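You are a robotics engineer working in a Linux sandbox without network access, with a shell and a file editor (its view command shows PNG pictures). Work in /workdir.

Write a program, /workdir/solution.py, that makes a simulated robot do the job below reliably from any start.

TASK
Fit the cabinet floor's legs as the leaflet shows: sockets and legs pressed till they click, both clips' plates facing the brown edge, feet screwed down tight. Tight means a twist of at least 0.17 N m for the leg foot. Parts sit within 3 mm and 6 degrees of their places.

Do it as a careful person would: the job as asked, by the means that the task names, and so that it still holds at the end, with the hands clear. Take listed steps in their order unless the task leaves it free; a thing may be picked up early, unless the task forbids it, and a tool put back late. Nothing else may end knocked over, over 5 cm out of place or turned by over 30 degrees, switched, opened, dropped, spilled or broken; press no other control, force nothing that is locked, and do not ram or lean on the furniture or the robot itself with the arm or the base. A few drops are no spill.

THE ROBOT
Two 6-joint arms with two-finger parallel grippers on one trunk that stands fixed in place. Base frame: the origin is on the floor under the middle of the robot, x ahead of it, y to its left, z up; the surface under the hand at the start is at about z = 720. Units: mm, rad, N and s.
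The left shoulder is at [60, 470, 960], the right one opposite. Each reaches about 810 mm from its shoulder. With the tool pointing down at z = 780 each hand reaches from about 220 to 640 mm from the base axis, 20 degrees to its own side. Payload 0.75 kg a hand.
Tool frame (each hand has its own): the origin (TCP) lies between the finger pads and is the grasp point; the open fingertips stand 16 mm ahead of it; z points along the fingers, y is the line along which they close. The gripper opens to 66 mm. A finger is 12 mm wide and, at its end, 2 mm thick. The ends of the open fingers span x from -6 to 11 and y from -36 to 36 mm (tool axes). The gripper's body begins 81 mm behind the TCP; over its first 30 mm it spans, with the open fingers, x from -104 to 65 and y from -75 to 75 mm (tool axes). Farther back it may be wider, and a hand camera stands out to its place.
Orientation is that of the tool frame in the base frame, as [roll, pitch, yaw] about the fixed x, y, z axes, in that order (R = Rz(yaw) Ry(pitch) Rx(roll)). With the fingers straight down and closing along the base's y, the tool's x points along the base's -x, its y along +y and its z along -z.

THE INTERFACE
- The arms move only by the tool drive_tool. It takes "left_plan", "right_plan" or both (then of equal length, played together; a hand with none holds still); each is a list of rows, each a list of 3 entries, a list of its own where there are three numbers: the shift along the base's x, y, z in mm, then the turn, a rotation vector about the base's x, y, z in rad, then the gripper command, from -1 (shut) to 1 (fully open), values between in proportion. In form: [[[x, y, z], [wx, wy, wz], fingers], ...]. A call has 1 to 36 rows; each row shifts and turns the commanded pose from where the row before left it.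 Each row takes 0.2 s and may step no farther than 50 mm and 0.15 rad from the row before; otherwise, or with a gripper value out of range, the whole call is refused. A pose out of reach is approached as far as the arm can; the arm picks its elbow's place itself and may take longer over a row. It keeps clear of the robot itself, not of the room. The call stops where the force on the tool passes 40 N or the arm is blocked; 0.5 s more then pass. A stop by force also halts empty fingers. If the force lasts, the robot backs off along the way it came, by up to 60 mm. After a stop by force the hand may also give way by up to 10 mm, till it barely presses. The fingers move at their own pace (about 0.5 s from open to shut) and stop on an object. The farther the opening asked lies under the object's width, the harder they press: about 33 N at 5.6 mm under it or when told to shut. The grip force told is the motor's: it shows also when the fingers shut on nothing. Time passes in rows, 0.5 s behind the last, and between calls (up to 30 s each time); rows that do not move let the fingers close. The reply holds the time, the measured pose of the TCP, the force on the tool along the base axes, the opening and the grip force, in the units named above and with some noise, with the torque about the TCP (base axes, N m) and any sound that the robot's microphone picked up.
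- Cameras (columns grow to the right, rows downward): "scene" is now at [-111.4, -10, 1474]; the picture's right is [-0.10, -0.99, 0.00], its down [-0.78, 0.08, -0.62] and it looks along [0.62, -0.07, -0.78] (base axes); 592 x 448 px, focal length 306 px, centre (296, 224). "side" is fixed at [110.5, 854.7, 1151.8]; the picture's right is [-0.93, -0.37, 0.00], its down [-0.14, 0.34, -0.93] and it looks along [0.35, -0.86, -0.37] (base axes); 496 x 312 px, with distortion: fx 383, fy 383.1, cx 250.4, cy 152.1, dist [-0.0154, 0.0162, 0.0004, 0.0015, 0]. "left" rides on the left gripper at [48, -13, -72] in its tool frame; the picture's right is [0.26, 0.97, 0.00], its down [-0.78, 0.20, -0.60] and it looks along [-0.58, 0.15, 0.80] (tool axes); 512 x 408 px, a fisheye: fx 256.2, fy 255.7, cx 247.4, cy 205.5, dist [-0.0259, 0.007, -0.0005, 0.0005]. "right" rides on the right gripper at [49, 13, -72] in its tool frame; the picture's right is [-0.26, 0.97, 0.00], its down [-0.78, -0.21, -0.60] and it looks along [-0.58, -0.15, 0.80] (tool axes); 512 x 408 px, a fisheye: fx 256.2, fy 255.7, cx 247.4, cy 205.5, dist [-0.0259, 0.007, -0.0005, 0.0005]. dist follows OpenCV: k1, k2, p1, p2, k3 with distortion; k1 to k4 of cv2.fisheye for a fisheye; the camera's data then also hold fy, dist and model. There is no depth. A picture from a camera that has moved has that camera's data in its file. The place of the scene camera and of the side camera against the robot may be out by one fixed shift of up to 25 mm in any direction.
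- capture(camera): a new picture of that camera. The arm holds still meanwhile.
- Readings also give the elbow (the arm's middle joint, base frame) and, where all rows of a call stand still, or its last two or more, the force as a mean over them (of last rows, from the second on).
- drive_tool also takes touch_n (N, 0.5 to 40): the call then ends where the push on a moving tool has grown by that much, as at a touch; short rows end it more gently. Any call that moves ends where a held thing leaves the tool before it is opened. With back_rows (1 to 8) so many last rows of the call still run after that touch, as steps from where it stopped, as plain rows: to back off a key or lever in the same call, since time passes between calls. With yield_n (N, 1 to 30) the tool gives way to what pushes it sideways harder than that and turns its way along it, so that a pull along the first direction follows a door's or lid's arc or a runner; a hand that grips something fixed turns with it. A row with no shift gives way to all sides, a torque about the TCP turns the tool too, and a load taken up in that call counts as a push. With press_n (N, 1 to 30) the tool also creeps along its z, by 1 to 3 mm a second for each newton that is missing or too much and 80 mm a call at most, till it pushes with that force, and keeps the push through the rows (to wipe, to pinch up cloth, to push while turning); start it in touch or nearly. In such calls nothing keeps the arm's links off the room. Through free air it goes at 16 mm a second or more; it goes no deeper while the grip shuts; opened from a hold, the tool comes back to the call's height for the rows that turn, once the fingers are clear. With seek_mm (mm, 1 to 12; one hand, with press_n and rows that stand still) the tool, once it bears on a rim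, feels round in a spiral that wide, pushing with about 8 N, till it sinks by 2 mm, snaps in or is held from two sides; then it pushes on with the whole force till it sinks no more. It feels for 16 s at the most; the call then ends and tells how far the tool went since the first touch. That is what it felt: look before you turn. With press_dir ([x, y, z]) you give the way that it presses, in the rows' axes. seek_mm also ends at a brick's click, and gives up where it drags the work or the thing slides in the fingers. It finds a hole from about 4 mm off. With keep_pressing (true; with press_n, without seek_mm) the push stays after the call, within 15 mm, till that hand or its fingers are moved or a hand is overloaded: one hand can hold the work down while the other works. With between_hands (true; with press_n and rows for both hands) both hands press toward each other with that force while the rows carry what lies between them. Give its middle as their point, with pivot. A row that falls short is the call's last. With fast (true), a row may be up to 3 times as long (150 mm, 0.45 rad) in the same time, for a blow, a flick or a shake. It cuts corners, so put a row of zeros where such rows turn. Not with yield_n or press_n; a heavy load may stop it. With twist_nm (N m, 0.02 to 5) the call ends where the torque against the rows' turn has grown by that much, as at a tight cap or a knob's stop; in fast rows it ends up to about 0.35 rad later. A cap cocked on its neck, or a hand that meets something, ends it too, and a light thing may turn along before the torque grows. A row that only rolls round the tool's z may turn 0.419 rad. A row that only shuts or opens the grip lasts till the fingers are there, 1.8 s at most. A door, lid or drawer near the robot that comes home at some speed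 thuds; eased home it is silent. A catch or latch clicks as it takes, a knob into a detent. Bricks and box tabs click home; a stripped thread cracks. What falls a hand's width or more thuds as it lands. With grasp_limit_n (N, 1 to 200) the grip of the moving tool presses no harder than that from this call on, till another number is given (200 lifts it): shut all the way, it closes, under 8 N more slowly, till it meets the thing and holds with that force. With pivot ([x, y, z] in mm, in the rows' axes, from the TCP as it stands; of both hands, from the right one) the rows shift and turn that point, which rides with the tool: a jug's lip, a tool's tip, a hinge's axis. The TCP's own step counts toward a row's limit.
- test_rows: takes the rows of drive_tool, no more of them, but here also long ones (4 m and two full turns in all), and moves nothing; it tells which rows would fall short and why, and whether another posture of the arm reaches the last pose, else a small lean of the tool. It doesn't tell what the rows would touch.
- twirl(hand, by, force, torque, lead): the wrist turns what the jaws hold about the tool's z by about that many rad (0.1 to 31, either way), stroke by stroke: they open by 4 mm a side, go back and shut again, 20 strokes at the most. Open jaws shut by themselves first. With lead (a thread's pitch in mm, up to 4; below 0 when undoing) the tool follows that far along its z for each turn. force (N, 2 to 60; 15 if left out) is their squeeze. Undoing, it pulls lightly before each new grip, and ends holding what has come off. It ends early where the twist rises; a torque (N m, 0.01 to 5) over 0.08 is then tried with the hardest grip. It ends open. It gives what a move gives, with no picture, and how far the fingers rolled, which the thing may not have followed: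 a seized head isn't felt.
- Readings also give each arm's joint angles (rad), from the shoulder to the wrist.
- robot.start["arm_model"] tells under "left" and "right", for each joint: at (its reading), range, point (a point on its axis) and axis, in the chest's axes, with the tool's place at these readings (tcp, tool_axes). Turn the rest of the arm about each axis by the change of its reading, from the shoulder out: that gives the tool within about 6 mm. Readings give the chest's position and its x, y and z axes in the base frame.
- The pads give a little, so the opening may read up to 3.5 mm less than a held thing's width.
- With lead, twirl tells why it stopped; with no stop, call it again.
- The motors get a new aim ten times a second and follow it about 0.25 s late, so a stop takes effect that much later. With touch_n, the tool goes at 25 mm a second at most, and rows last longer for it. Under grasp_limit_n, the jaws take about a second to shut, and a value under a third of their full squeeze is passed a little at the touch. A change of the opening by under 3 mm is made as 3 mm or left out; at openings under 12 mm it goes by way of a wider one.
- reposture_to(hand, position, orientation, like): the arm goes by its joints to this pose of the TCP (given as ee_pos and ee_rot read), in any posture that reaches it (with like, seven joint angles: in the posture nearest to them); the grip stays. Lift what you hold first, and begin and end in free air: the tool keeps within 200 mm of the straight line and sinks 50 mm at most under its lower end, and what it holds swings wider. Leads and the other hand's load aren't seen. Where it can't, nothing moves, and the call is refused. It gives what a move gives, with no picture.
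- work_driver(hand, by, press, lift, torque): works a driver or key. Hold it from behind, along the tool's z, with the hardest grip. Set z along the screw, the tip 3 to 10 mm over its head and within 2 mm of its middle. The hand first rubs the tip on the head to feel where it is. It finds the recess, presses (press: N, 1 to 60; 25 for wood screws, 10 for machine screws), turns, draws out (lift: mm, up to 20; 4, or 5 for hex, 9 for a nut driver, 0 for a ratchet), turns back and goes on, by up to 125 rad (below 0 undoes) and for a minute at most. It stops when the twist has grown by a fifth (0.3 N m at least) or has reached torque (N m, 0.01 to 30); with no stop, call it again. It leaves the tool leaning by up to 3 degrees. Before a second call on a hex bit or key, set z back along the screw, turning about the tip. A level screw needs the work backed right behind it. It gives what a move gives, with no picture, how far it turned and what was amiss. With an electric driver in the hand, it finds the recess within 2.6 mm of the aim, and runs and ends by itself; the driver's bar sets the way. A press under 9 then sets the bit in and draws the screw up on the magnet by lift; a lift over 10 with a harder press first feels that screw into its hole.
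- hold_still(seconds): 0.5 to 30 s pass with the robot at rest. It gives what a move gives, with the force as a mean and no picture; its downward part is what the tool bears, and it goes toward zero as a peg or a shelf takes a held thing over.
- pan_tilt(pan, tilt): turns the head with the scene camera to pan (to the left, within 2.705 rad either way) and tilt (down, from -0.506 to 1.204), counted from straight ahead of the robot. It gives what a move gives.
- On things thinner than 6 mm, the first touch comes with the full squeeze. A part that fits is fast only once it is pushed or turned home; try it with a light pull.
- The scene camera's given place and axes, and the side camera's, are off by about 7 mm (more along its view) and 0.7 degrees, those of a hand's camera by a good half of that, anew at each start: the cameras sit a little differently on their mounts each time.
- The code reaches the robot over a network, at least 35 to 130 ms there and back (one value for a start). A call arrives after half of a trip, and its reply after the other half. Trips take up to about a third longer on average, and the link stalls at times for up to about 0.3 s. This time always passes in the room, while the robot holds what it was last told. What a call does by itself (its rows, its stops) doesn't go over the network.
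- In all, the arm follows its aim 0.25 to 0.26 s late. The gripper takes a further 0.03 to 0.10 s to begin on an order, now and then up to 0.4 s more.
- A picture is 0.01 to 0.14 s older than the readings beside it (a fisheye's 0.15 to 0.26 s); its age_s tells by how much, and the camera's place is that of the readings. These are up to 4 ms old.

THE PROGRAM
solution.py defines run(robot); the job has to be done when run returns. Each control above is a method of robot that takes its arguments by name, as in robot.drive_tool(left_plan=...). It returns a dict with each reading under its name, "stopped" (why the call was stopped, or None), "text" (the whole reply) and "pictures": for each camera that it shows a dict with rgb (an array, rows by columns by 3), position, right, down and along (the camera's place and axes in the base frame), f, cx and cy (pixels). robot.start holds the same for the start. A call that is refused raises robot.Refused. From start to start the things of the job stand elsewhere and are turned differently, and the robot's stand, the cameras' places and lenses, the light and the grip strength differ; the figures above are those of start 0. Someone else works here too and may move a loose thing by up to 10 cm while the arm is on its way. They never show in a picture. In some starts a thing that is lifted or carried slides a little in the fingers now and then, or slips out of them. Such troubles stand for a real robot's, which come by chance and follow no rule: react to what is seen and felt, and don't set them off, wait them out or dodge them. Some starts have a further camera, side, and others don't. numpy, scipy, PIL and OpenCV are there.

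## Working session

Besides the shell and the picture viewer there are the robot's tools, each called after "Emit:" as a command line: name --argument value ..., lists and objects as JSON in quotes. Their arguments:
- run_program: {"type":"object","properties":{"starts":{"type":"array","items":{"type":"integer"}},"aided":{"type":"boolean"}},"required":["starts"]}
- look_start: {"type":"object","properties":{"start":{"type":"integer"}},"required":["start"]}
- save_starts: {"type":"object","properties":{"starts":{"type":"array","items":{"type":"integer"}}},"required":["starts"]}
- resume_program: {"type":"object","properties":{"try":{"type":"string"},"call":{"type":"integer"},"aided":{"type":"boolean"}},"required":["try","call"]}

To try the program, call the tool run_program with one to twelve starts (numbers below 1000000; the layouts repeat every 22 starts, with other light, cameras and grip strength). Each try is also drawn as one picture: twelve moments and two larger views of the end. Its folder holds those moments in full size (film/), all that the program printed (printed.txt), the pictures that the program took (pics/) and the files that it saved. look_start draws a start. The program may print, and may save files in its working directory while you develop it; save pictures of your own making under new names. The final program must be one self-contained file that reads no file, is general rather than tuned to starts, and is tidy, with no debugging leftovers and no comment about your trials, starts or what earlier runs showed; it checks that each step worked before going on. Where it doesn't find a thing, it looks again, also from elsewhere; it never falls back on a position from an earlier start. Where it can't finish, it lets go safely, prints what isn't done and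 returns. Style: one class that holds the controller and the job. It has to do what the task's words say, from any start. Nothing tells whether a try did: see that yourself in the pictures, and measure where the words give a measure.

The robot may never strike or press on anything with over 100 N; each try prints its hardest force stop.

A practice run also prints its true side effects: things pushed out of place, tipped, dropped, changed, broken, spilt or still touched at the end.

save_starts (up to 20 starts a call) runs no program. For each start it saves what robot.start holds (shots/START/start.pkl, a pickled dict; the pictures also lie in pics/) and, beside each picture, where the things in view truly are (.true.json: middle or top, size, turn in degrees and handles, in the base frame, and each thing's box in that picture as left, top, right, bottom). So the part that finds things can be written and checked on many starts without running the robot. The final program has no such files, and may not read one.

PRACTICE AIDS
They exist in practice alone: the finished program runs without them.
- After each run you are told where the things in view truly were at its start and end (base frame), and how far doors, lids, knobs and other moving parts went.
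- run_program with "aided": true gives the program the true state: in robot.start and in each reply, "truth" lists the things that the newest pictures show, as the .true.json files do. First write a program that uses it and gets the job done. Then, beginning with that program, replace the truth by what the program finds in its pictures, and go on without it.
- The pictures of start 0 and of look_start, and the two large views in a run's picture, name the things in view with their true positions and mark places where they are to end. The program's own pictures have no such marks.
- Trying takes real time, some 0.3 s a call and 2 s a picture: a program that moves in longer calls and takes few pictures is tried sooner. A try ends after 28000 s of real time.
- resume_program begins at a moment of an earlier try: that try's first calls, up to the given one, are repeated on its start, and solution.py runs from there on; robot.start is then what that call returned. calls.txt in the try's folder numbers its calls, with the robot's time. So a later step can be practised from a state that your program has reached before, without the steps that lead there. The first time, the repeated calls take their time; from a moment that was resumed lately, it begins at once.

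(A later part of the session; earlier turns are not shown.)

View /workdir/runs/017_start1/film.png

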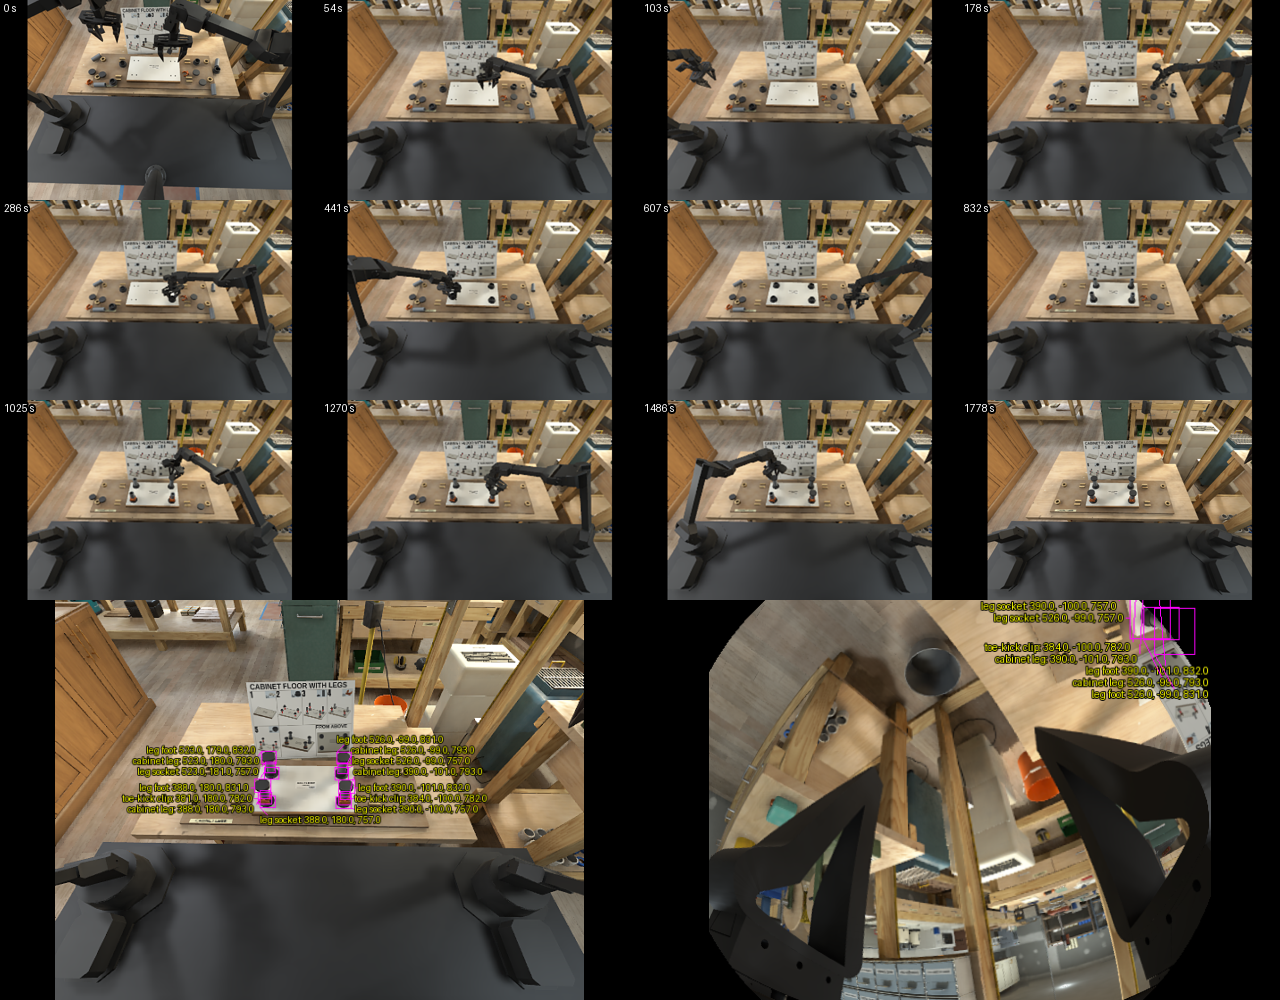

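```bash
cd /workdir && wc runs/017_start1/out.txt && ls runs/017_start1 | grep -v state && cat runs/017_start1/printed.txt && head -c 14000 runs/017_start1/out.txt
```

```text
  440  5055 26496 runs/017_start1/out.txt
calls.txt
film
film.png
log.pkl
out.txt
pics
printed.txt
solution.py
views.pkl
All parts are fitted.
[33]   search
[67]   searched short 0
[67] setup True [469.55  37.35 749.93] socket(-136 278 0 t4 h-1 q1.8 k0.0) socket(31 239 -1 t24 h-153 q2.1 k0.0) leg(-160 365 6 t74 h-91 q1.8 k0.8) foot(-77 363 -4 t3 h-0 q2.2 k0.0) clip(-126 451 -18 t16 h64 q2.4 k0.0) leg(97 459 -8 t75 h-58 q1.9 k1.3) foot(-46 453 -15 t4 h0 q2.3 k0.0) leg(-173 -422 -9 t83 h-11 q1.9 k1.6) foot(-124 -344 -4 t5 h0 q1.8 k0.0) socket(68 -326 -2 t1 h0 q1.6 k0.0) socket(1 -471 -12 t0 h-0 q1.6 k0.0) foot(-39 -309 -4 t4 h0 q2.3 k0.0) leg(73 -487 -14 t90 h165 q2.1 k0.3) clip(-38 -228 -10 t8 h108 q2.2 k0.0)
[67] == socket 3  real 157 
[67]   next 1.5s right cost 1.4 socket(68 -326 -2 t1 h0 q1.6 k0.0) lean 20 op 60 -> goal [  68. -140.    7.] tilt 0 tool head 44 lean 20
[76]   pick True score 0.69 [-1.74  1.57  1.5   1.04  0.58 -0.  ] 40.3
[76] == socket 3  real 174 held
[77]   hold 0.81 [-2.44 -0.24  1.52  0.81  1.5  -0.32]
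[80]   pegs spin 78.6 doubt 1.6 merit 9.2 rival -2.4 score 0.65 True [ 2.  -0.7 -0.7]
[82]   pegs spin 2.2 doubt 1.4 merit 9.0 rival -1.7 score 0.66 True [ 1.9 -0.8 -1.1]
[84]   pegs spin -1.0 doubt 1.1 merit 7.9 rival -1.7 score 0.70 True [ 1.9 -1.1 -1.4]
[85]   insert head -36 lean 22 strain 1.4
[88]   hold 0.72 [-0.01 -0.01 -0.02  0.17 -0.14 -0.06]
[88]   floor 0.93 39 [ 0.2   0.43 -0.55] [0.06 0.05 0.07] 
[95]   settle 3.2 in 7
[99]   push 4 [0.07 0.73 7.16] F [3.3 3.5 8.5] 
[99]   inserted 3.4
[101]   push 6 [0.23 0.65 6.57] F [ 0.5 -1.9 11.1] 
[102]   push 11 [ 0.49 -0.01  3.3 ] F [ 4.4  3.2 10.9] 
[103]   push 16 [-0.07 -0.06  0.61] F [ 3.6  3.2 19.5] snap
[104]   push 0 [-0.15 -0.09  0.71] F [0.8 1.1 3.8] 
[107]   floor 0.90 163 [ 0.22 -0.15 -0.59] [ 0.07 -0.07 -0.01] 
[107]   inspect 0.84 [-0.28  0.16  0.91  0.56 -0.32  0.  ]
[107] == socket 1  real 257 
[107]   next 0.8s right cost 0.2 socket(1 -471 -12 t0 h-0 q1.6 k0.0) lean 0 op 60 -> goal [ -68. -140.    7.] tilt 0 tool head -241 lean 0
[116]   pick True score 0.69 [ 1.29 -0.34 -0.52 -2.54  0.29 -0.  ] 40.0
[116] == socket 1  real 273 held
[117]   hold 0.74 [-0.77 -0.25 -0.69 -0.08 -0.58  0.  ]
[120]   pegs spin -87.7 doubt 2.3 merit 10.5 rival -1.3 score 0.59 True [ 1.4 -1.2 -0.9]
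[122]   pegs spin 0.6 doubt 1.1 merit 10.0 rival -2.7 score 0.63 True [ 1.1 -1.6 -1.7]
[123]   insert head 26 lean 1 strain 0.0
[126]   hold 0.75 [-0.14  0.05  0.28  0.29  0.83 -0.  ]
[126]   floor 0.90 122 [-0.21 -0.21  0.35] [-0.3  -0.26  0.07] 
[131]   settle 0.6 in 5
[135]   push 4 [ 1.92  1.48 11.12] F [-0.6 -0.7 10.6] 
[136]   push 0 [0.33 0.74 9.57] F [-0.1 -1.5  3.1] 
[138]   hold 0.74 [ 0.18  0.01  0.06  0.09 -0.25  0.  ]
[138]   floor 0.90 111 [-1.1  -0.55 -0.01] [-0.47 -0.48 -0.08] 
[140]   hold 0.75 [-0.01 -0.01  0.01  0.05  0.02  0.  ]
[140]   floor 0.90 109 [-1.68 -1.17  0.34] [-0.55 -0.41 -0.22] 
[142]   hold 0.74 [-0.02 -0.01  0.01  0.16  0.    0.  ]
[142]   floor 0.90 113 [-1.74 -0.82 -0.02] [-0.34 -0.39 -0.15] 
[147]   settle 0.7 in 5
[151]   push 4 [ 1.75  2.07 11.43] F [ 0.6 -0.1 12.7] 
[152]   push 0 [ 1.7   2.09 11.45] F [0.1 0.9 7.5] 
[154]   hold 0.74 [ 0.02  0.01 -0.09 -0.06 -0.01  0.  ]
[154]   floor 0.89 110 [-2.66 -1.22  0.3 ] [-0.4  -0.35 -0.27] MOVED
[156]   hold 0.75 [ 0.   -0.01 -0.03 -0.14 -0.18 -0.  ]
[156]   floor 0.89 109 [ 0.13 -0.14  0.85] [-0.42 -0.29 -0.05] 
[158]   hold 0.74 [-0.03 -0.01  0.03  0.07  0.05  0.  ]
[158]   floor 0.89 121 [0.02 0.06 0.52] [-0.28 -0.23 -0.01] 
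[164]   settle 0.6 in 6
[168]   push 4 [ 0.68  1.81 10.79] F [-2.9 -3.2 12.1] 
[169]   push 0 [ 0.83  1.87 10.9 ] F [-1.3 -2.8  4.6] 
[171]   hold 0.74 [-0.01  0.05 -0.08 -0.11  0.73  0.  ]
[171]   floor 0.90 110 [-1.35 -0.29  0.2 ] [-0.35 -0.33 -0.3 ] 
[173]   hold 0.74 [-0.02 -0.    0.02  0.   -0.01  0.  ]
[173]   floor 0.89 120 [-1.49 -0.16  0.61] [-0.35 -0.2  -0.34] 
[180]   settle 0.7 in 7
[183]   inserted 3.2
[185]   push 6 [0.04 0.41 5.81] F [ 1.4 -0.5  9.8] 
[186]   push 11 [-0.14 -0.13  2.51] F [ 3.   1.1 12.2] 
[187]   push 16 [ 0.69 -0.09 -0.28] F [ 2.7  1.  18.2] snap
[188]   push 0 [ 0.69 -0.09 -0.28] F [ 0.1 -1.1  1.7] 
[191]   floor 0.94 240 [-0.98  0.06  1.15] [-0.11 -0.17 -0.52] 
[191]   inspect 0.77 [ 0.22  0.   -0.3   0.23  0.05  0.  ]
[191] == socket 2  real 462 
[191]   next 1.7s left cost 0.6 socket(-135 279 0 t4 h-1 q1.8 k0.0) lean 0 op 60 -> goal [ 68. 140.   7.] tilt 0 tool head -181 lean 0
[201]   pick True score 0.61 [ 1.15  1.4   1.73 -2.17  0.37 -0.11] 39.7
[201] == socket 2  real 485 held
[202]   hold 0.68 [ 0.19 -0.06  1.97  0.24  0.64 -0.  ]
[205]   pegs spin 57.6 doubt 4.3 merit 8.4 rival 5.6 score 0.60 True [-0.4  0.9 -1.3]
[207]   pegs spin 0.6 doubt 1.0 merit 9.7 rival -1.9 score 0.81 True [-0.1  1.2 -1.3]
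[208]   insert head -59 lean 1 strain 0.4
[211]   hold 0.78 [-0.02  0.08 -0.05  0.47 -0.   -0.01]
[211]   floor 0.94 51 [ 0.34 -1.43 -0.19] [ 0.1   0.05 -0.35] 
[216]   settle 0.7 in 5
[220]   push 4 [ 0.46 -0.26  7.09] F [-0.7  1.1  6.4] 
[220]   inserted 3.5
[222]   push 6 [ 0.56 -0.24  5.99] F [-4.2  2.7 12.5] 
[223]   push 11 [ 0.51 -0.07  4.35] F [-1.2  0.4 21.2] 
[224]   push 16 [ 0.62 -0.07  1.1 ] F [-2.1  0.4 20.5] snap
[225]   push 0 [ 0.62 -0.36  0.81] F [-4.5  2.5  6.1] 
[228]   floor 0.93 180 [ 0.8  -1.84  0.2 ] [ 0.2   0.01 -0.46] 
[228]   inspect 0.81 [ 0.05 -0.12  0.12  0.34 -0.07 -0.01]
[228] == socket 0  real 565 
[228]   next 0.7s left cost 0.2 socket(32 240 -1 t24 h-153 q2.1 k0.0) lean 10 op 60 -> goal [-68. 140.   7.] tilt 0 tool head -16 lean 10
[234]   pick True score 0.72 [0.54 0.06 0.84 0.21 0.06 0.1 ] 40.3
[234] == socket 0  real 576 held
[235]   hold 0.77 [ 0.16  0.03  0.57 -0.22  0.15  0.04]
[238]   pegs spin -4.8 doubt 3.1 merit 9.7 rival 7.0 score 0.81 True [-0.6  0.4  0.1]
[240]   pegs spin -3.7 doubt 1.0 merit 10.0 rival -2.1 score 0.60 True [-0.2  1.1 -1.4]
[241]   insert head -8 lean 10 strain 0.0
[244]   hold 0.76 [ 0.    0.   -0.02  0.03  0.25 -0.01]
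[244]   floor 0.95 124 [ 0.39 -1.    1.69] [ 0.31  0.36 -0.35] 
[247]   settle 0.5 in 3
[251]   push 4 [ 2.16 -2.53  9.48] F [-1.3  1.2 11.4] 
[252]   push 0 [ 2.08 -2.62  9.46] F [-0.9  0.5  3.5] 
[254]   hold 0.77 [ 0.14 -0.04 -0.46  0.22  0.12 -0.04]
[254]   floor 0.95 123 [ 0.54 -0.88  1.28] [ 0.4   0.24 -0.44] 
[256]   hold 0.76 [-0.01  0.02  0.01  0.19 -0.   -0.04]
[256]   floor 0.96 125 [ 0.66 -1.03  1.51] [ 0.38  0.33 -0.42] 
[258]   hold 0.76 [ 0.   -0.    0.   -0.01  0.03  0.  ]
[258]   floor 0.96 124 [ 0.52 -0.73  1.51] [ 0.46  0.25 -0.44] 
[260]   settle 0.6 in 2
[264]   push 4 [1.2  0.17 8.85] F [-1.8  0.5  9.5] 
[265]   push 0 [1.1  0.02 8.91] F [-1.1  0.3  0.1] 
[267]   hold 0.78 [-0.01  0.05 -0.36 -0.34 -0.33  0.06]
[267]   floor 0.95 121 [ 0.26 -1.01  1.53] [ 0.52  0.2  -0.43] 
[269]   hold 0.77 [-0.01  0.01  0.01 -0.07  0.01  0.01]
[269]   floor 0.95 123 [ 0.55 -0.91  1.32] [ 0.36  0.28 -0.41] 
[276]   settle 2.4 in 7
[280]   push 4 [0.85 1.04 8.9 ] F [-2.8  2.6 15. ] 
[281]   push 0 [0.68 0.91 8.95] F [-0.9  3.2  7. ] 
[283]   hold 0.76 [ 0.29  0.13 -0.36 -0.63  1.73  0.13]
[283]   floor 0.95 122 [-0.68 -0.92  1.53] [ 0.5   0.25 -0.27] 
[285]   hold 0.75 [-0.02 -0.02  0.05 -0.33 -0.05  0.07]
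[285]   floor 0.95 125 [-0.49 -1.12  1.49] [ 0.44  0.3  -0.21] 
[292]   settle 2.4 in 7
[296]   push 4 [1.89 0.27 8.75] F [-2.3  0.1 11. ] 
[297]   push 0 [1.81 0.15 8.76] F [-2.  -0.1  4.5] 
[299]   hold 0.74 [-0.16 -0.04 -0.07  0.14 -1.52 -0.02]
[299]   floor 0.95 122 [-0.86 -0.79  1.55] [ 0.53  0.21 -0.27] 
[301]   hold 0.76 [-0.02  0.    0.02 -0.05 -0.04  0.01]
[301]   floor 0.95 124 [-1.05 -1.13  1.56] [ 0.36  0.33 -0.18] 
[308]   settle 1.6 in 7
[312]   push 4 [ 1.82 -1.24  9.87] F [ 0.1 -0.2  9.5] 
[313]   push 0 [ 1.36 -1.4   9.69] F [0.4 0.  0.7] 
[315]   hold 0.77 [-0.09 -0.03 -0.05  0.26 -2.31 -0.04]
[315]   floor 0.95 122 [-0.87 -0.86  1.5 ] [ 0.3   0.27 -0.2 ] 
[317]   hold 0.76 [-0.02  0.01  0.03  0.05 -0.09 -0.01]
[317]   floor 0.95 124 [-0.81 -0.98  1.54] [ 0.28  0.3  -0.15] 
[318]   settle 0.6 in 1
[322]   push 4 [ 0.19 -1.14  9.74] F [-3.7  2.2 16.3] 
[323]   push 0 [ 0.58 -1.46  9.64] F [-4.3  2.6  6.4] 
[324]   inserted None
[324]   put left cost 0.0 held lean 8 op 0 -> goal [-65.  40.  17.] tilt 0 tool head 24 lean 8
[326]   hold 0.76 [ 0.03 -0.03 -0.13  0.16 -0.15 -0.02]
[333] == socket 0  real 815 
[333]   next 0.6s left cost 0.0 socket(-64 38 17 t0 h31 q1.7 k1.0) lean 0 op 60 -> goal [-68. 140.   7.] tilt 0 tool head 59 lean 0
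[342]   pick True score 0.83 [ 0.05 -0.   -0.11 -0.26  0.39  0.  ] 40.0
[342] == socket 0  real 827 held
[343]   hold 0.75 [-0.16  0.04  1.33 -0.51  0.49  0.  ]
[346]   pegs spin -3.7 doubt 2.3 merit 10.2 rival 4.1 score 0.56 True [-0.5  0.7 -0.7]
[348]   pegs spin 0.6 doubt 1.1 merit 9.4 rival -3.3 score 0.80 True [-0.1  0.4 -0.3]
[349]   insert head 62 lean 1 strain 0.0
[352]   hold 0.76 [ 0.13  0.01 -0.09  0.2  -0.19 -0.  ]
[352]   floor 0.91 33 [-0.17 -0.41  0.23] [-0.21  0.13 -0.35] 
[359]   settle 1.6 in 7
[362]   inserted 4.2
[364]   push 6 [ 0.05 -0.27  5.74] F [-0.9 -1.2 11.4] 
[365]   push 11 [ 0.06 -0.19  4.56] F [-0.6  0.8 14.5] 
[366]   push 16 [0.13 0.25 0.97] F [ 2.2 -2.2 15.1] snap
[367]   push 0 [-0.02 -0.04  0.74] F [0.  0.9 3.3] 
[370]   floor 0.95 163 [-0.23 -0.52  0.46] [-0.45  0.29 -0.41] 
[370]   inspect 0.82 [-0.01 -0.01  0.15  0.47 -0.24 -0.  ]
[370] == leg 3  real 903 
[370]   next 0.6s right cost 1.1 leg(-170 -421 -9 t83 h-11 q1.9 k1.6) lean 45 op 50 -> goal [  68. -140.   43.] tilt 0 tool head -1 lean 45
[373]   stock ~leg(-171 -414 -11 t78 h5 q1.6 k2.6)
[373]   pick False score 0.57 [-0.98  6.84 -0.63 -3.03 -6.52 15.23] 49.9
[373] == leg 3  real 911 
[373]   next 0.7s right cost 1.8 leg(-171 -414 -9 t76 h5 q1.6 k2.6) lean 60 op 50 -> goal [  68. -140.   43.] tilt 0 tool head 74 lean 60
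[379]   pick True score 0.56 [ 1.47 -0.2   2.24  0.23 -1.76 -0.48] 30.4
[379] == leg 3  real 923 held
[379]   insert head 74 lean 60 strain 0.0
[382]   hold 0.39 [-0.53  0.09 -2.   -0.7  -1.72  1.14]
[382]   floor 0.83 204 [-3.06 -0.02 -1.01] [-0.1   0.27 -0.25] MOVED
[384]   hold 0.32 [ 2.67 -0.19 -2.73  0.1   5.42 -0.22]
[384]   floor 0.82 213 [-0.01 -0.67 -0.94] [-0.13  0.17 -0.11] 
[386]   hold 0.36 [-3.06  0.17  3.16 -0.18 -6.01  0.31]
[386]   floor 0.81 196 [ 0.45  0.78 -1.32] [-0.05  0.34  0.04] 
[388]   hold 0.30 [ 1.12 -0.06 -1.58  0.32 10.87 -0.57]
[388]   floor 0.82 214 [ 0.25 -0.47 -0.81] [-0.    0.14 -0.05] 
[395]   settle 2.3 in 7
[399]   push 4 [ 1.54  0.81 17.77] F [-1.5 -0.7  8.7] 
[400]   push 0 [ 1.57  0.91 17.86] F [-2.6 -2.6  4.9] 
[402]   hold 0.38 [ 0.71  0.02 -0.18 -0.11 -8.56  0.2 ]
[402]   floor 0.79 214 [-0.12  0.18 -1.44] [0.04 0.24 0.09] 
[404]   hold 0.41 [ 4.56 -0.43 -5.23 -0.24 -2.57  0.38]
[404]   floor 0.81 202 [ 0.57 -0.4  -1.43] [-0.08  0.28  0.04] 
[406]   hold 0.37 [-6.45  0.49  6.97  0.02  0.29 -0.03]
[406]   floor 0.82 195 [ 0.49  0.36 -1.37] [-0.04  0.29  0.06] 
[408]   hold 0.36 [ 5.84 -0.46 -6.3  -0.07 -1.33  0.11]
[408]   floor 0.83 202 [ 0.31  0.46 -1.33] [-0.03  0.33  0.05] 
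[415]   settle 0.9 in 7
[419]   push 4 [ 2.24  0.54 18.46] F [-1.5 -1.  12.5] 
[420]   push 0 [ 2.32  0.74 18.59] F [-2.2 -1.3  4.3] 
[422]   hold 0.30 [-1.28  0.11  1.84  0.43  9.17 -0.68]
[422]   floor 0.84 192 [-0.05 -0.38 -0.97] [-0.06  0.13  0.01] 
[424]   hold 0.35 [ 4.09 -0.32 -4.21  0.14  2.29 -0.34]
[424]   floor 0.80 197 [-0.33  0.12 -0.9 ] [-0.07  0.25  0.02] 
[426]   hold 0.35 [ -8.31   0.71   8.28  -0.29 -11.66   0.57]
[426]   floor 0.82 195 [ 0.44  0.77 -1.3 ] [-0.09  0.32  0.03] 
[428]   hold 0.31 [ 1.21 -0.17 -0.98 -0.04  3.18  0.06]
[428]   floor 0.84 210 [ 0.07 -0.48 -0.89] [-0.08  0.06 -0.14] 
[435]   settle 0.9 in 7
[438]   inserted 2.9
[440]   push 6 [-0.27  2.42  0.45] F [3.4 1.9 7.4] 
[441]   push 11 [0.03 2.44 0.15] F [ 0.  -0.1 15.4] 
[442]   push 16 [-0.04  1.86  0.05] F [-1.1  0.  20.2] 
[443]   push 21 [-0.41  0.27 -0.75] F [-2.6 -1.3 27.4] snap
[444]   push 0 [-0.71  0.29 -0.54] F [-0.2 -1.2  1.4] 
[447]   floor 0.80 370 [ 0.27  0.22 -1.37] [-0.05  0.22  0.2 ] 
[447]   inspect 0.38 [ 0.05 -0.18  0.11 -0.04 -0.17  0.  ]
[447] == leg 1  real 1046 
[447]   next 0.2s right cost 4.4 leg(84 -486 -15 t92 h-14 q2.4 k0.7) lean 70 op 50 -> goal [ -68. -140.   43.] tilt 0 tool head -256 lean 70
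[454]   pick True score 0.77 [-1.05  0.12 -0.15 -0.89 -3.18 -0.66] 30.2
[454] == leg 1  real 1056 held
[454]   insert head -256 lean 70 strain 0.0
[457]   hold 0.71 [ 0.35 -0.19 -0.9  -0.04  1.42  0.1 ]
[457]   floor 0.86 199 [ 0.18 -1.24 -0.57] [-0.22  0.33  0.17] 
[464]   settle 1.2 in 7
[467]   inserted 3.9
[469]   push 6 [ 0.09 -0.25  1.49] F [1.2 1.7 6.3] 
[470]   push 11 [-0.21 -0.33  1.19] F [ 2.1  1.6 12.1] 
[471]   push 16 [-0.3  -0.43  1.08] F [ 3.9  5.  18. ] 
[472]   push 21 [-0.39 -0.06  0.24] F [ 7.   7.8 20.7] snap
[473]   push 0 [-0.39 -0.06  0.34] F [ 1.5  2.4 -2.1] 
[476]   floor 0.83 379 [ 0.19 -0.76 -0.79] [-0.28  0.18  0.18] 
[476]   inspect 0.57 [ 0.04 -0.21 -0.08 -0.33 -0.11  0.  ]
[476] == leg 2  real 1098 
[476]   next 0.7s left cost 0.5 leg(-159 365 6 t74 h-91 q1.8 k2.8) lean 35 op 50 -> goal [ 68. 140.  43.] tilt 0 tool head -61 lean 35
[479]   stock ~leg(-156 368 -4 t91 h-87 q2.0 k2.8)
[479]   pick False score 0.68 [  2.24   2.87 -10.13  16.92   0.31   3.08] 49.9
[479] == leg 2  real 1108 
[479]   next 0.7s left cost 1.3 leg(-156 368 -4 t91 h-87 q2.0 k2.8) lean 55 op 50 -> goal [ 68. 140.  43.] tilt 0 tool head 14 lean 55
[488]   pick True score 0.66 [ 0.07 -0.62  1.13 -1.25 -0.03  0.08] 30.4
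[488] == leg 2  real 1122 held
[488]   insert head 14 lean 55 strain 0.0
[491]   hold 0.64 [ 0.81 -0.39 -0.55  0.94 -0.15 -1.34]
[491]   floor 0.93 84 [ 0.23 -1.29 -0.09] [ 0.17  0.33 -0.04] 
[494]   settle 0.5 in 3
[497]   inserted 5.1
[499]   push 6 [-0.43  1.    1.77] F [ 1.6 -0.6  3.6] 
[500]   push 11 [-0.44  1.17  1.52] F [ 2.9 -2.6 11.9] 
[501]   push 16 [-0.52  1.41  1.4 ] F [ 3.6 -1.4 17.6] 
[502]   push 21 [-0.93  1.54  1.08] F [ 5.1 -3.8 21.6] 
[503]   push 26 [-0.91  1.62  0.38] F [ 8.2 -4.4 24.7] snap
[504]   push 0 [-1.3   0.79 -0.04] F [ 2.4 -2.  -0.8] 
[507]   floor 0
```

```bash
cd /workdir && tail -c +14000 runs/017_start1/out.txt
```

```text
0.87 215 [ 0.27 -0.09 -0.54] [ 0.13  0.1  -0.01] 
[507]   inspect 0.49 [-0.18 -0.04  0.07  0.04 -0.21 -0.  ]
[507] == leg 0  real 1162 
[507]   next 0.2s left cost 1.9 leg(97 461 -8 t75 h-57 q1.9 k1.3) lean 60 op 50 -> goal [-68. 140.  43.] tilt 0 tool head -106 lean 60
[516]   pick True score 0.78 [-0.32  0.46  0.14  0.66  0.84  1.42] 30.4
[516] == leg 0  real 1173 held
[516]   insert head -106 lean 60 strain 0.0
[519]   hold 0.42 [-1.72 -0.19  0.13  0.01  6.2  -0.02]
[519]   floor 0.80 318 [ 1.32 -0.23  0.37] [0.09 0.16 0.23] 
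[521]   hold 0.43 [ 0.66  0.02 -0.08  0.   -1.23 -0.01]
[521]   floor 0.76 324 [ 1.6  -0.28  0.43] [0.02 0.2  0.1 ] 
[526]   settle 0.7 in 5
[529]   inserted 5.2
[531]   push 6 [-0.91 -0.31  2.61] F [ 1.4 -1.7  3.5] 
[532]   push 11 [-0.94  0.1   1.63] F [-0.9  0.5 15.3] 
[533]   push 16 [-1.46 -0.66  0.76] F [ 3.  -3.5 20.6] snap
[534]   push 0 [-1.21 -1.01  0.66] F [-0.3 -1.4 -3.9] 
[537]   floor 0.78 447 [ 1.16 -0.53 -0.16] [-0.05 -0.01  0.22] 
[537]   inspect 0.30 None
[537] == clip 1  real 1210 
[537]   next 0.2s right cost 0.2 clip(-31 -227 -10 t8 h109 q2.2 k0.0) lean 10 op 59 -> goal [ -68. -140.   32.] tilt 0 tool head -1 lean 10
[540]   stock -clip(-31 -227 -10 t8 h109 q1.0 k0.0) +clip(22 -230 -11 t2 h114 q2.4 k0.0)
[540]   pick False score 0.71 [0. 0. 0. 0. 0. 0.] 58.9
[540] == clip 1  real 1219 
[540]   next 0.2s right cost 0.1 clip(22 -230 -11 t2 h114 q2.4 k0.0) lean 0 op 59 -> goal [ -68. -140.   32.] tilt 0 tool head -1 lean 0
[542]   stock ~clip(33 -232 -7 t3 h116 q2.3 k0.0)
[548]   pick True score 0.64 [10.74 -2.44  4.08 -0.87  2.67  1.22] 38.9
[548] == clip 1  real 1228 held
[548]   insert head -1 lean 0 strain 0.0
[551]   hold 0.67 [-1.12 -0.32  3.41  1.78 -2.35 -0.54]
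[551]   floor 0.84 187 [ 0.45 -1.59 -0.15] [-0.16  0.17  0.1 ] 
[553]   hold 0.72 [ 0.    0.02  0.09  0.89 -0.02  0.03]
[553]   floor 0.83 177 [ 0.9  -1.13  0.95] [-0.12  0.2   0.2 ] 
[560]   settle 1.3 in 7
[564]   push 4 [ 1.11  0.72 54.07] F [-2.  -1.2  9.9] 
[565]   push 0 [-0.13 -0.59 50.58] F [-1.9 -1.5 -1.1] 
[567]   hold 0.69 [0.02 0.12 0.04 0.1  0.26 0.13]
[567]   floor 0.84 185 [ 0.45 -1.59  0.93] [-0.05  0.25  0.08] 
[569]   hold 0.71 [-0.05 -0.1   0.12  0.5  -0.21  0.05]
[569]   floor 0.82 180 [ 0.73 -1.12  0.88] [-0.14  0.24  0.17] 
[576]   settle 1.0 in 7
[579]   inserted 5.0
[587]   floor 0.73 410 [ 0.88 -1.41  0.23] [-0.17  0.1   0.14] 
[587]   inspect 0.58 [ 0.67  0.02  1.1  -0.51 -1.9  -0.14]
[587] == clip 0  real 1299 
[587]   next 0.1s left cost 0.9 clip(-125 456 -17 t15 h73 q2.5 k0.0) lean 0 op 59 -> goal [-68. 140.  32.] tilt 0 tool head -196 lean 0
[590]   stock +leg(-202 307 7 t16 h-136 q0.7 k0.0)
[595]   pick True score 0.70 [-0.84 -3.25 -0.5  -1.45  2.09  0.28] 40.0
[595] == clip 0  real 1325 held
[595]   insert head -196 lean 0 strain 0.0
[599]   hold 0.69 [-0.16 -0.03 -1.93  0.35  0.35  0.47]
[599]   floor 0.71 207 [ 0.62 -0.43 -0.34] [-0.44  0.13  0.25] 
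[606]   settle 1.1 in 7
[610]   push 4 [ 2.12 -0.96 54.49] F [ 0.9  0.  12.7] 
[611]   push 0 [ 1.97 -0.94 54.15] F [1.5 0.1 9.2] 
[613]   hold 0.75 [ 0.16 -0.02 -0.37  0.26 -6.66  1.1 ]
[613]   floor 0.70 191 [ 0.09 -0.26 -0.53] [-0.45  0.58  0.44] 
[615]   hold 0.74 [-0.19  0.02  0.33  0.31 -0.64  0.36]
[615]   floor 0.69 231 [-0.51 -0.09 -0.83] [-0.58 -0.12  0.44] 
[618]   settle 0.7 in 3
[621]   inserted 4.7
[629]   floor 0.71 361 [-0.8  -0.29 -0.3 ] [-0.52 -0.13  0.45] 
[629]   inspect 0.39 [-0.07  0.08 -1.14  0.3  -1.13  0.43]
[629] == foot 3  real 1443 
[629]   examine leg(-202 307 7 t16 h-136 q0.7 k0.0) 0
[631]   stock -leg(-202 307 7 t16 h-136 q0.7 k0.0)
[631]   -> leg(-202 307 7 t16 h-136 q0.7 k0.0)
[631]   next 1.9s right cost 0.1 foot(-32 -307 -4 t4 h1 q2.3 k0.0) lean 20 op 66 -> goal [  68. -140.   81.] tilt 0 tool head 14 lean 20
[639]   pick True score 0.84 [-0.65  0.84  1.03  3.04 -0.73 -0.03] 48.1
[639] == foot 3  real 1474 held
[639]   insert head 14 lean 20 strain 0.0
[642]   hold 0.74 [-0.48 -0.26  0.38  0.65 -1.34 -0.22]
[642]   floor 0.79 204 [ 0.65  0.51 -0.25] [-0.02 -0.15  0.47] 
[649]   settle 1.9 in 7
[652]   inserted 3.6
[652] == foot 3  real 1513 held
[657]   floor 0.80 578 [ 0.77  0.29 -0.08] [-0.06 -0.14  0.12] 
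[657]   foot 0.80 height 10.1 (expected 10.0) [ 0.01 -0.08]
[662]   stroke 150 of 150 lean 15 [0.6  0.4  0.36] F [-3.4 -3.9 -0.4] Mz 0.06 op 48.4 
[669]   stroke 149 of 150 lean 15 [0.86 0.02 3.28] F [-5.9 -4.9  1.6] Mz 0.06 op 48.1 
[672]   floor 0.77 559 [ 1.25  0.28 -0.72] [-0.08  0.    0.15] 
[672]   foot 0.80 height 8.1 (expected 7.6) [ 0.5  -0.55]
[675]   stroke 150 of 150 lean 15 [-0.29 -0.7  -0.77] F [-5.3 -5.5 -0.4] Mz 0.08 op 48.7 
[680]   stroke 150 of 150 lean 15 [ 0.35 -1.57 -1.42] F [-5.  -5.1  1.3] Mz 0.05 op 48.4 
[683]   floor 0.75 556 [ 0.68  0.33 -0.65] [0.07 0.   0.12] 
[683]   foot 0.78 height 5.9 (expected 5.6) [ 0.05 -0.89]
[686]   stroke 150 of 150 lean 15 [-0.04 -1.32 -0.41] F [-4.1 -5.4  0.4] Mz 0.02 op 48.4 
[691]   stroke 149 of 150 lean 15 [-0.11 -1.29 -0.33] F [-4.8 -5.3  1.3] Mz 0.08 op 48.7 
[694]   floor 0.74 558 [ 0.71  0.26 -0.64] [-0.01  0.01  0.08] 
[694]   foot 0.78 height 3.5 (expected 3.4) [-0.6  -1.21]
[697]   stroke 150 of 150 lean 15 [ 0.45 -1.91 -2.  ] F [-4.3 -3.8  0.6] Mz 0.05 op 48.4 
[703]   stroke 150 of 150 lean 15 [-0.6  -0.54 -0.97] F [-4.9 -5.8  0.1] Mz 0.03 op 48.4 
[706]   floor 0.74 554 [ 0.59  0.24 -1.13] [ 0.09 -0.11  0.12] 
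[706]   foot 0.80 height 1.2 (expected 1.0) [-0.25 -0.82]
[711]   stroke 51 of 150 lean 15 [-0.34  1.25  1.86] F [-0.9  0.4 -2. ] Mz -0.12 op 48.7 STOP
[714]   floor 0.78 556 [ 0.59  0.38 -1.02] [ 0.26 -0.41  0.03] 
[714]   foot 0.81 height 0.5 (expected 0.8) [-0.33  0.1 ]
[719]   stroke 9 of 150 lean 15 [-0.63  0.6   3.09] F [-0.8 -1.7  0.7] Mz -0.07 op 48.7 STOP
[723]   floor 0.81 576 [ 0.29 -0.02 -0.96] [ 0.04 -0.24 -0.06] 
[723]   foot 0.84 height 0.0 (expected 0.4) [-0.1  0.1]
[723] == foot 1  real 1948 
[723]   next 1.0s right cost 0.0 foot(-116 -343 -4 t5 h1 q1.8 k0.0) lean 0 op 66 -> goal [ -68. -140.   81.] tilt 0 tool head -226 lean 0
[729]   pick True score 0.87 [ 0.72  0.63 -0.34 -1.16 -7.66  0.08] 48.4
[729] == foot 1  real 1964 held
[729]   insert head -46 lean 0 strain 0.0
[732]   hold 0.67 [-0.2  -0.08 -1.64 -0.68  2.35  0.01]
[732]   floor 0.80 176 [-0.19 -0.6   0.42] [ 0.15  0.79 -0.08] 
[737]   settle 0.6 in 5
[740]   inserted 4.3
[740] == foot 1  real 1983 held
[745]   floor 0.80 321 [ 1.09 -0.23  0.13] [0.35 0.09 0.29] 
[745]   foot 0.73 height 10.2 (expected 10.0) [ 0.11 -0.18]
[750]   stroke 180 of 180 lean 0 [ 0.16  0.37 -0.58] F [2.6 2.  0.8] Mz 0.05 op 48.7 
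[755]   stroke 180 of 180 lean 0 [ 0.21  1.58 -1.43] F [2.  1.6 0.1] Mz 0.03 op 48.7 
[758]   floor 0.77 308 [ 1.47 -0.36  1.4 ] [-0.05  0.38  0.11] 
[758]   foot 0.68 height 6.8 (expected 7.2) [-0.31  0.37]
[763]   stroke 179 of 180 lean 0 [-0.81  1.62 -3.01] F [1.  2.  0.4] Mz 0.03 op 48.7 
[768]   stroke 180 of 180 lean 0 [-1.67 -0.16 -1.44] F [2.3 3.4 0.5] Mz 0.07 op 48.7 
[771]   floor 0.77 298 [ 0.71 -0.42  1.31] [0.28 0.48 0.06] 
[771]   foot 0.73 height 4.1 (expected 3.9) [ 0.09 -0.16]
[776]   stroke 179 of 180 lean 0 [-0.35 -1.67 -0.21] F [ 0.3  1.9 -0.2] Mz 0.07 op 48.7 
[781]   stroke 180 of 180 lean 0 [-0.52  1.02 -1.1 ] F [ 1.9  2.6 -0.2] Mz 0.07 op 48.7 
[784]   floor 0.79 336 [ 0.79 -0.09  1.2 ] [0.04 0.54 0.02] 
[784]   foot 0.74 height 1.1 (expected 1.1) [0.09 0.11]
[789]   stroke 40 of 180 lean 0 [-1.02 -0.99 -1.98] F [-1.5  0.4  2.3] Mz -0.11 op 48.7 STOP
[792]   floor 0.79 310 [ 0.25 -0.04  1.44] [-0.12  0.2  -0.01] 
[792]   foot 0.72 height 0.8 (expected 0.7) [-0.05  0.07]
[798]   stroke 180 of 180 lean 0 [-0.51 -0.2   0.19] F [2.8 2.1 1.2] Mz 0.01 op 48.4 
[801]   floor 0.73 285 [ 0.75 -0.33  0.72] [0.85 0.73 0.23] 
[801]   foot 0.69 height 0.3 (expected 0.0) [ 0.19 -0.31]
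[805]   stroke 42 of 180 lean 0 [ 0.07  0.27 -0.24] F [1.1 1.5 0.9] Mz -0.05 op 48.1 STOP
[808]   floor 0.70 333 [ 0.32 -0.34 -0.89] [ 0.38 -0.1   0.23] 
[808]   foot 0.67 height 1.5 (expected 0.0) [ 1.58 -1.23]
[813]   stroke 0 of 180 lean 0 [0.08 1.04 0.83] F [ 1.   0.5 -1. ] Mz 0.06 op 48.4 STOP
[817]   floor 0.78 308 [ 1.84 -0.35 -1.17] [0.98 0.44 0.47] 
[817]   foot 0.76 height 1.6 (expected 1.5) [ 0.02 -0.1 ]
[817] == foot 2  real 2404 
[817]   next 1.6s left cost 0.0 foot(-76 364 -4 t3 h0 q2.2 k0.0) lean 10 op 66 -> goal [ 68. 140.  81.] tilt 0 tool head -46 lean 10
[825]   pick True score 0.76 [-0.05  0.99  1.6   1.92 -1.86  0.04] 48.4
[825] == foot 2  real 2422 held
[825]   insert head -46 lean 10 strain 0.0
[828]   hold 0.62 [-0.26 -0.07 -0.77 -0.34 -0.26  0.06]
[828]   floor 0.67 136 [-1.23  0.03 -0.1 ] [0.05 0.19 0.15] 
[835]   settle 1.6 in 7
[838]   inserted 3.4
[838] == foot 2  real 2444 held
[843]   floor 0.72 295 [-0.97 -0.83  0.31] [-0.41  0.04 -0.1 ] 
[843]   foot 0.77 height 10.3 (expected 10.0) [-0.04 -0.24]
[848]   stroke 180 of 180 lean 0 [-1.44 -0.46  1.26] F [-1.1 -0.4  0.1] Mz 0.06 op 48.1 
[854]   stroke 179 of 180 lean 0 [-2.03  0.42 -0.69] F [ 0.8 -0.6  0. ] Mz 0.04 op 48.1 
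[857]   floor 0.73 286 [-2.71  0.14  0.04] [-0.18 -0.04  0.22] 
[857]   foot 0.75 height 7.5 (expected 7.3) [-0.05 -0.17]
[860]   stroke 179 of 180 lean 0 [-0.2   0.89 -0.8 ] F [ 3.4 -0.9  0.7] Mz 0.02 op 48.1 
[865]   stroke 180 of 180 lean 0 [-2.84 -0.84 -0.55] F [-2.  -0.2  0. ] Mz 0.08 op 48.1 
[868]   floor 0.69 275 [-5.31  1.01  0.68] [ 0.71 -0.4   0.64] MOVED
[868]   foot 0.76 height 4.6 (expected 4.5) [-0.08 -0.1 ]
[871]   stroke 179 of 180 lean 0 [ 1.18  1.69 -2.06] F [ 6.  -2.9  0.3] Mz 0.08 op 48.1 
[878]   stroke 179 of 180 lean 0 [-0.54  0.06  1.13] F [ 0.  -0.3  3. ] Mz 0.08 op 48.1 
[881]   floor 0.66 276 [-0.26  0.24  0.2 ] [ 0.94 -0.57  0.15] 
[881]   foot 0.77 height 1.7 (expected 1.6) [-0.04 -0.16]
[887]   stroke 178 of 180 lean 0 [0.18 1.72 0.37] F [-0.6  0.6 -1.8] Mz 0.18 op 48.4 
[894]   stroke 14 of 180 lean 0 [ 1.38 -0.56  1.22] F [-3.3  0.7 -3.4] Mz -0.03 op 48.4 STOP
[897]   floor 0.61 279 [-0.4   0.16  0.25] [0.95 0.14 0.05] 
[897]   foot 0.71 height 0.3 (expected 0.1) [-0.01 -0.19]
[902]   stroke 6 of 180 lean 0 [-1.49  1.09 -3.02] F [-2.2  0.6 -0.3] Mz 0.06 op 48.7 STOP
[906]   floor 0.68 277 [-1.26  0.82  0.05] [ 1.06 -0.51  0.32] 
[906]   foot 0.70 height 0.3 (expected 0.3) [-0.11 -0.26]
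[906] == foot 0  real 2827 
[906]   next 0.6s left cost 0.0 foot(-37 455 -15 t4 h-0 q2.3 k0.0) lean 0 op 66 -> goal [-68. 140.  81.] tilt 0 tool head -76 lean 0
[914]   pick True score 0.89 [ 0.65 -1.22 -0.67 -8.78 -3.94  0.35] 47.8
[914] == foot 0  real 2848 held
[914]   insert head -46 lean 0 strain 0.0
[917]   hold 0.87 [ 0.85  0.11 -0.16 -0.81  6.3   0.09]
[917]   floor 0.71 352 [-1.18  1.48 -0.85] [-0.1  -0.22  0.38] 
[919]   hold 0.84 [ 0.12  0.05 -0.11 -0.16  0.2   0.02]
[919]   floor 0.71 376 [-1.27  1.38 -0.82] [-0.11 -0.21  0.36] 
[926]   settle 0.7 in 7
[930]   push 4 [ 1.17 -0.07 11.41] F [ 0.1 -0.4  7.9] 
[930]   inserted 2.6
[930] == foot 0  real 2903 held
[935]   floor 0.73 267 [-0.7   1.52  0.15] [ 0.09 -0.01  0.13] 
[935]   foot 0.78 height 10.2 (expected 10.0) [-0.19 -0.08]
[938]   stroke 180 of 180 lean 0 [ 0.05  0.22 -1.75] F [ 2.1 -0.7 -7.7] Mz 0.05 op 48.4 
[942]   stroke 180 of 180 lean 0 [-0.87 -0.19 -1.09] F [ 1.9 -1.2 -0.6] Mz 0.03 op 48.4 
[945]   floor 0.72 250 [-1.14  1.24 -0.07] [ 0.17 -0.26  0.19] 
[945]   foot 0.79 height 7.4 (expected 7.2) [-0.19 -0.03]
[950]   stroke 180 of 180 lean 0 [-0.54 -0.72 -0.58] F [ 1.6 -1.2 -4.5] Mz 0.06 op 48.4 
[955]   stroke 180 of 180 lean 0 [ 0.6   0.14 -1.1 ] F [ 3.  -1.5 -0.4] Mz 0.02 op 48.4 
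[958]   floor 0.75 242 [-1.22  1.06 -0.33] [ 0.24 -0.15  0.44] 
[958]   foot 0.78 height 4.6 (expected 4.4) [-0.1  -0.08]
[963]   stroke 179 of 180 lean 0 [-0.58 -0.18 -0.26] F [ 2.3 -1.6  0.1] Mz 0.09 op 48.1 
[969]   stroke 180 of 180 lean 0 [-1.51 -0.12 -1.31] F [ 2.  -2.4 -3.4] Mz 0.04 op 48.1 
[972]   floor 0.74 235 [-1.33  1.53 -0.11] [ 0.22 -0.59 -0.05] 
[972]   foot 0.76 height 2.0 (expected 1.6) [-0.33 -0.15]
[978]   stroke 178 of 180 lean 0 [ 1.04 -0.52 -0.25] F [ 1.5 -1.4 -5. ] Mz 0.36 op 48.1 
[985]   stroke 3 of 180 lean 0 [-0.13 -0.7  -0.48] F [-1.1  0.5  1.6] Mz -0.15 op 48.4 STOP
[988]   floor 0.74 261 [-1.26  1.34 -0.59] [ 0.01 -0.27  0.23] 
[988]   foot 0.74 height 0.6 (expected 0.5) [-0.12  0.  ]
[990]   stroke 2 of 180 lean 0 [ 2.13  0.55 -0.41] F [1.3 0.6 2.9] Mz -0.13 op 48.1 STOP
[994]   floor 0.81 213 [-1.13  0.88 -0.  ] [0.18 0.25 0.55] 
[994]   foot 0.75 height 0.3 (expected 0.6) [0.14 0.1 ]
```

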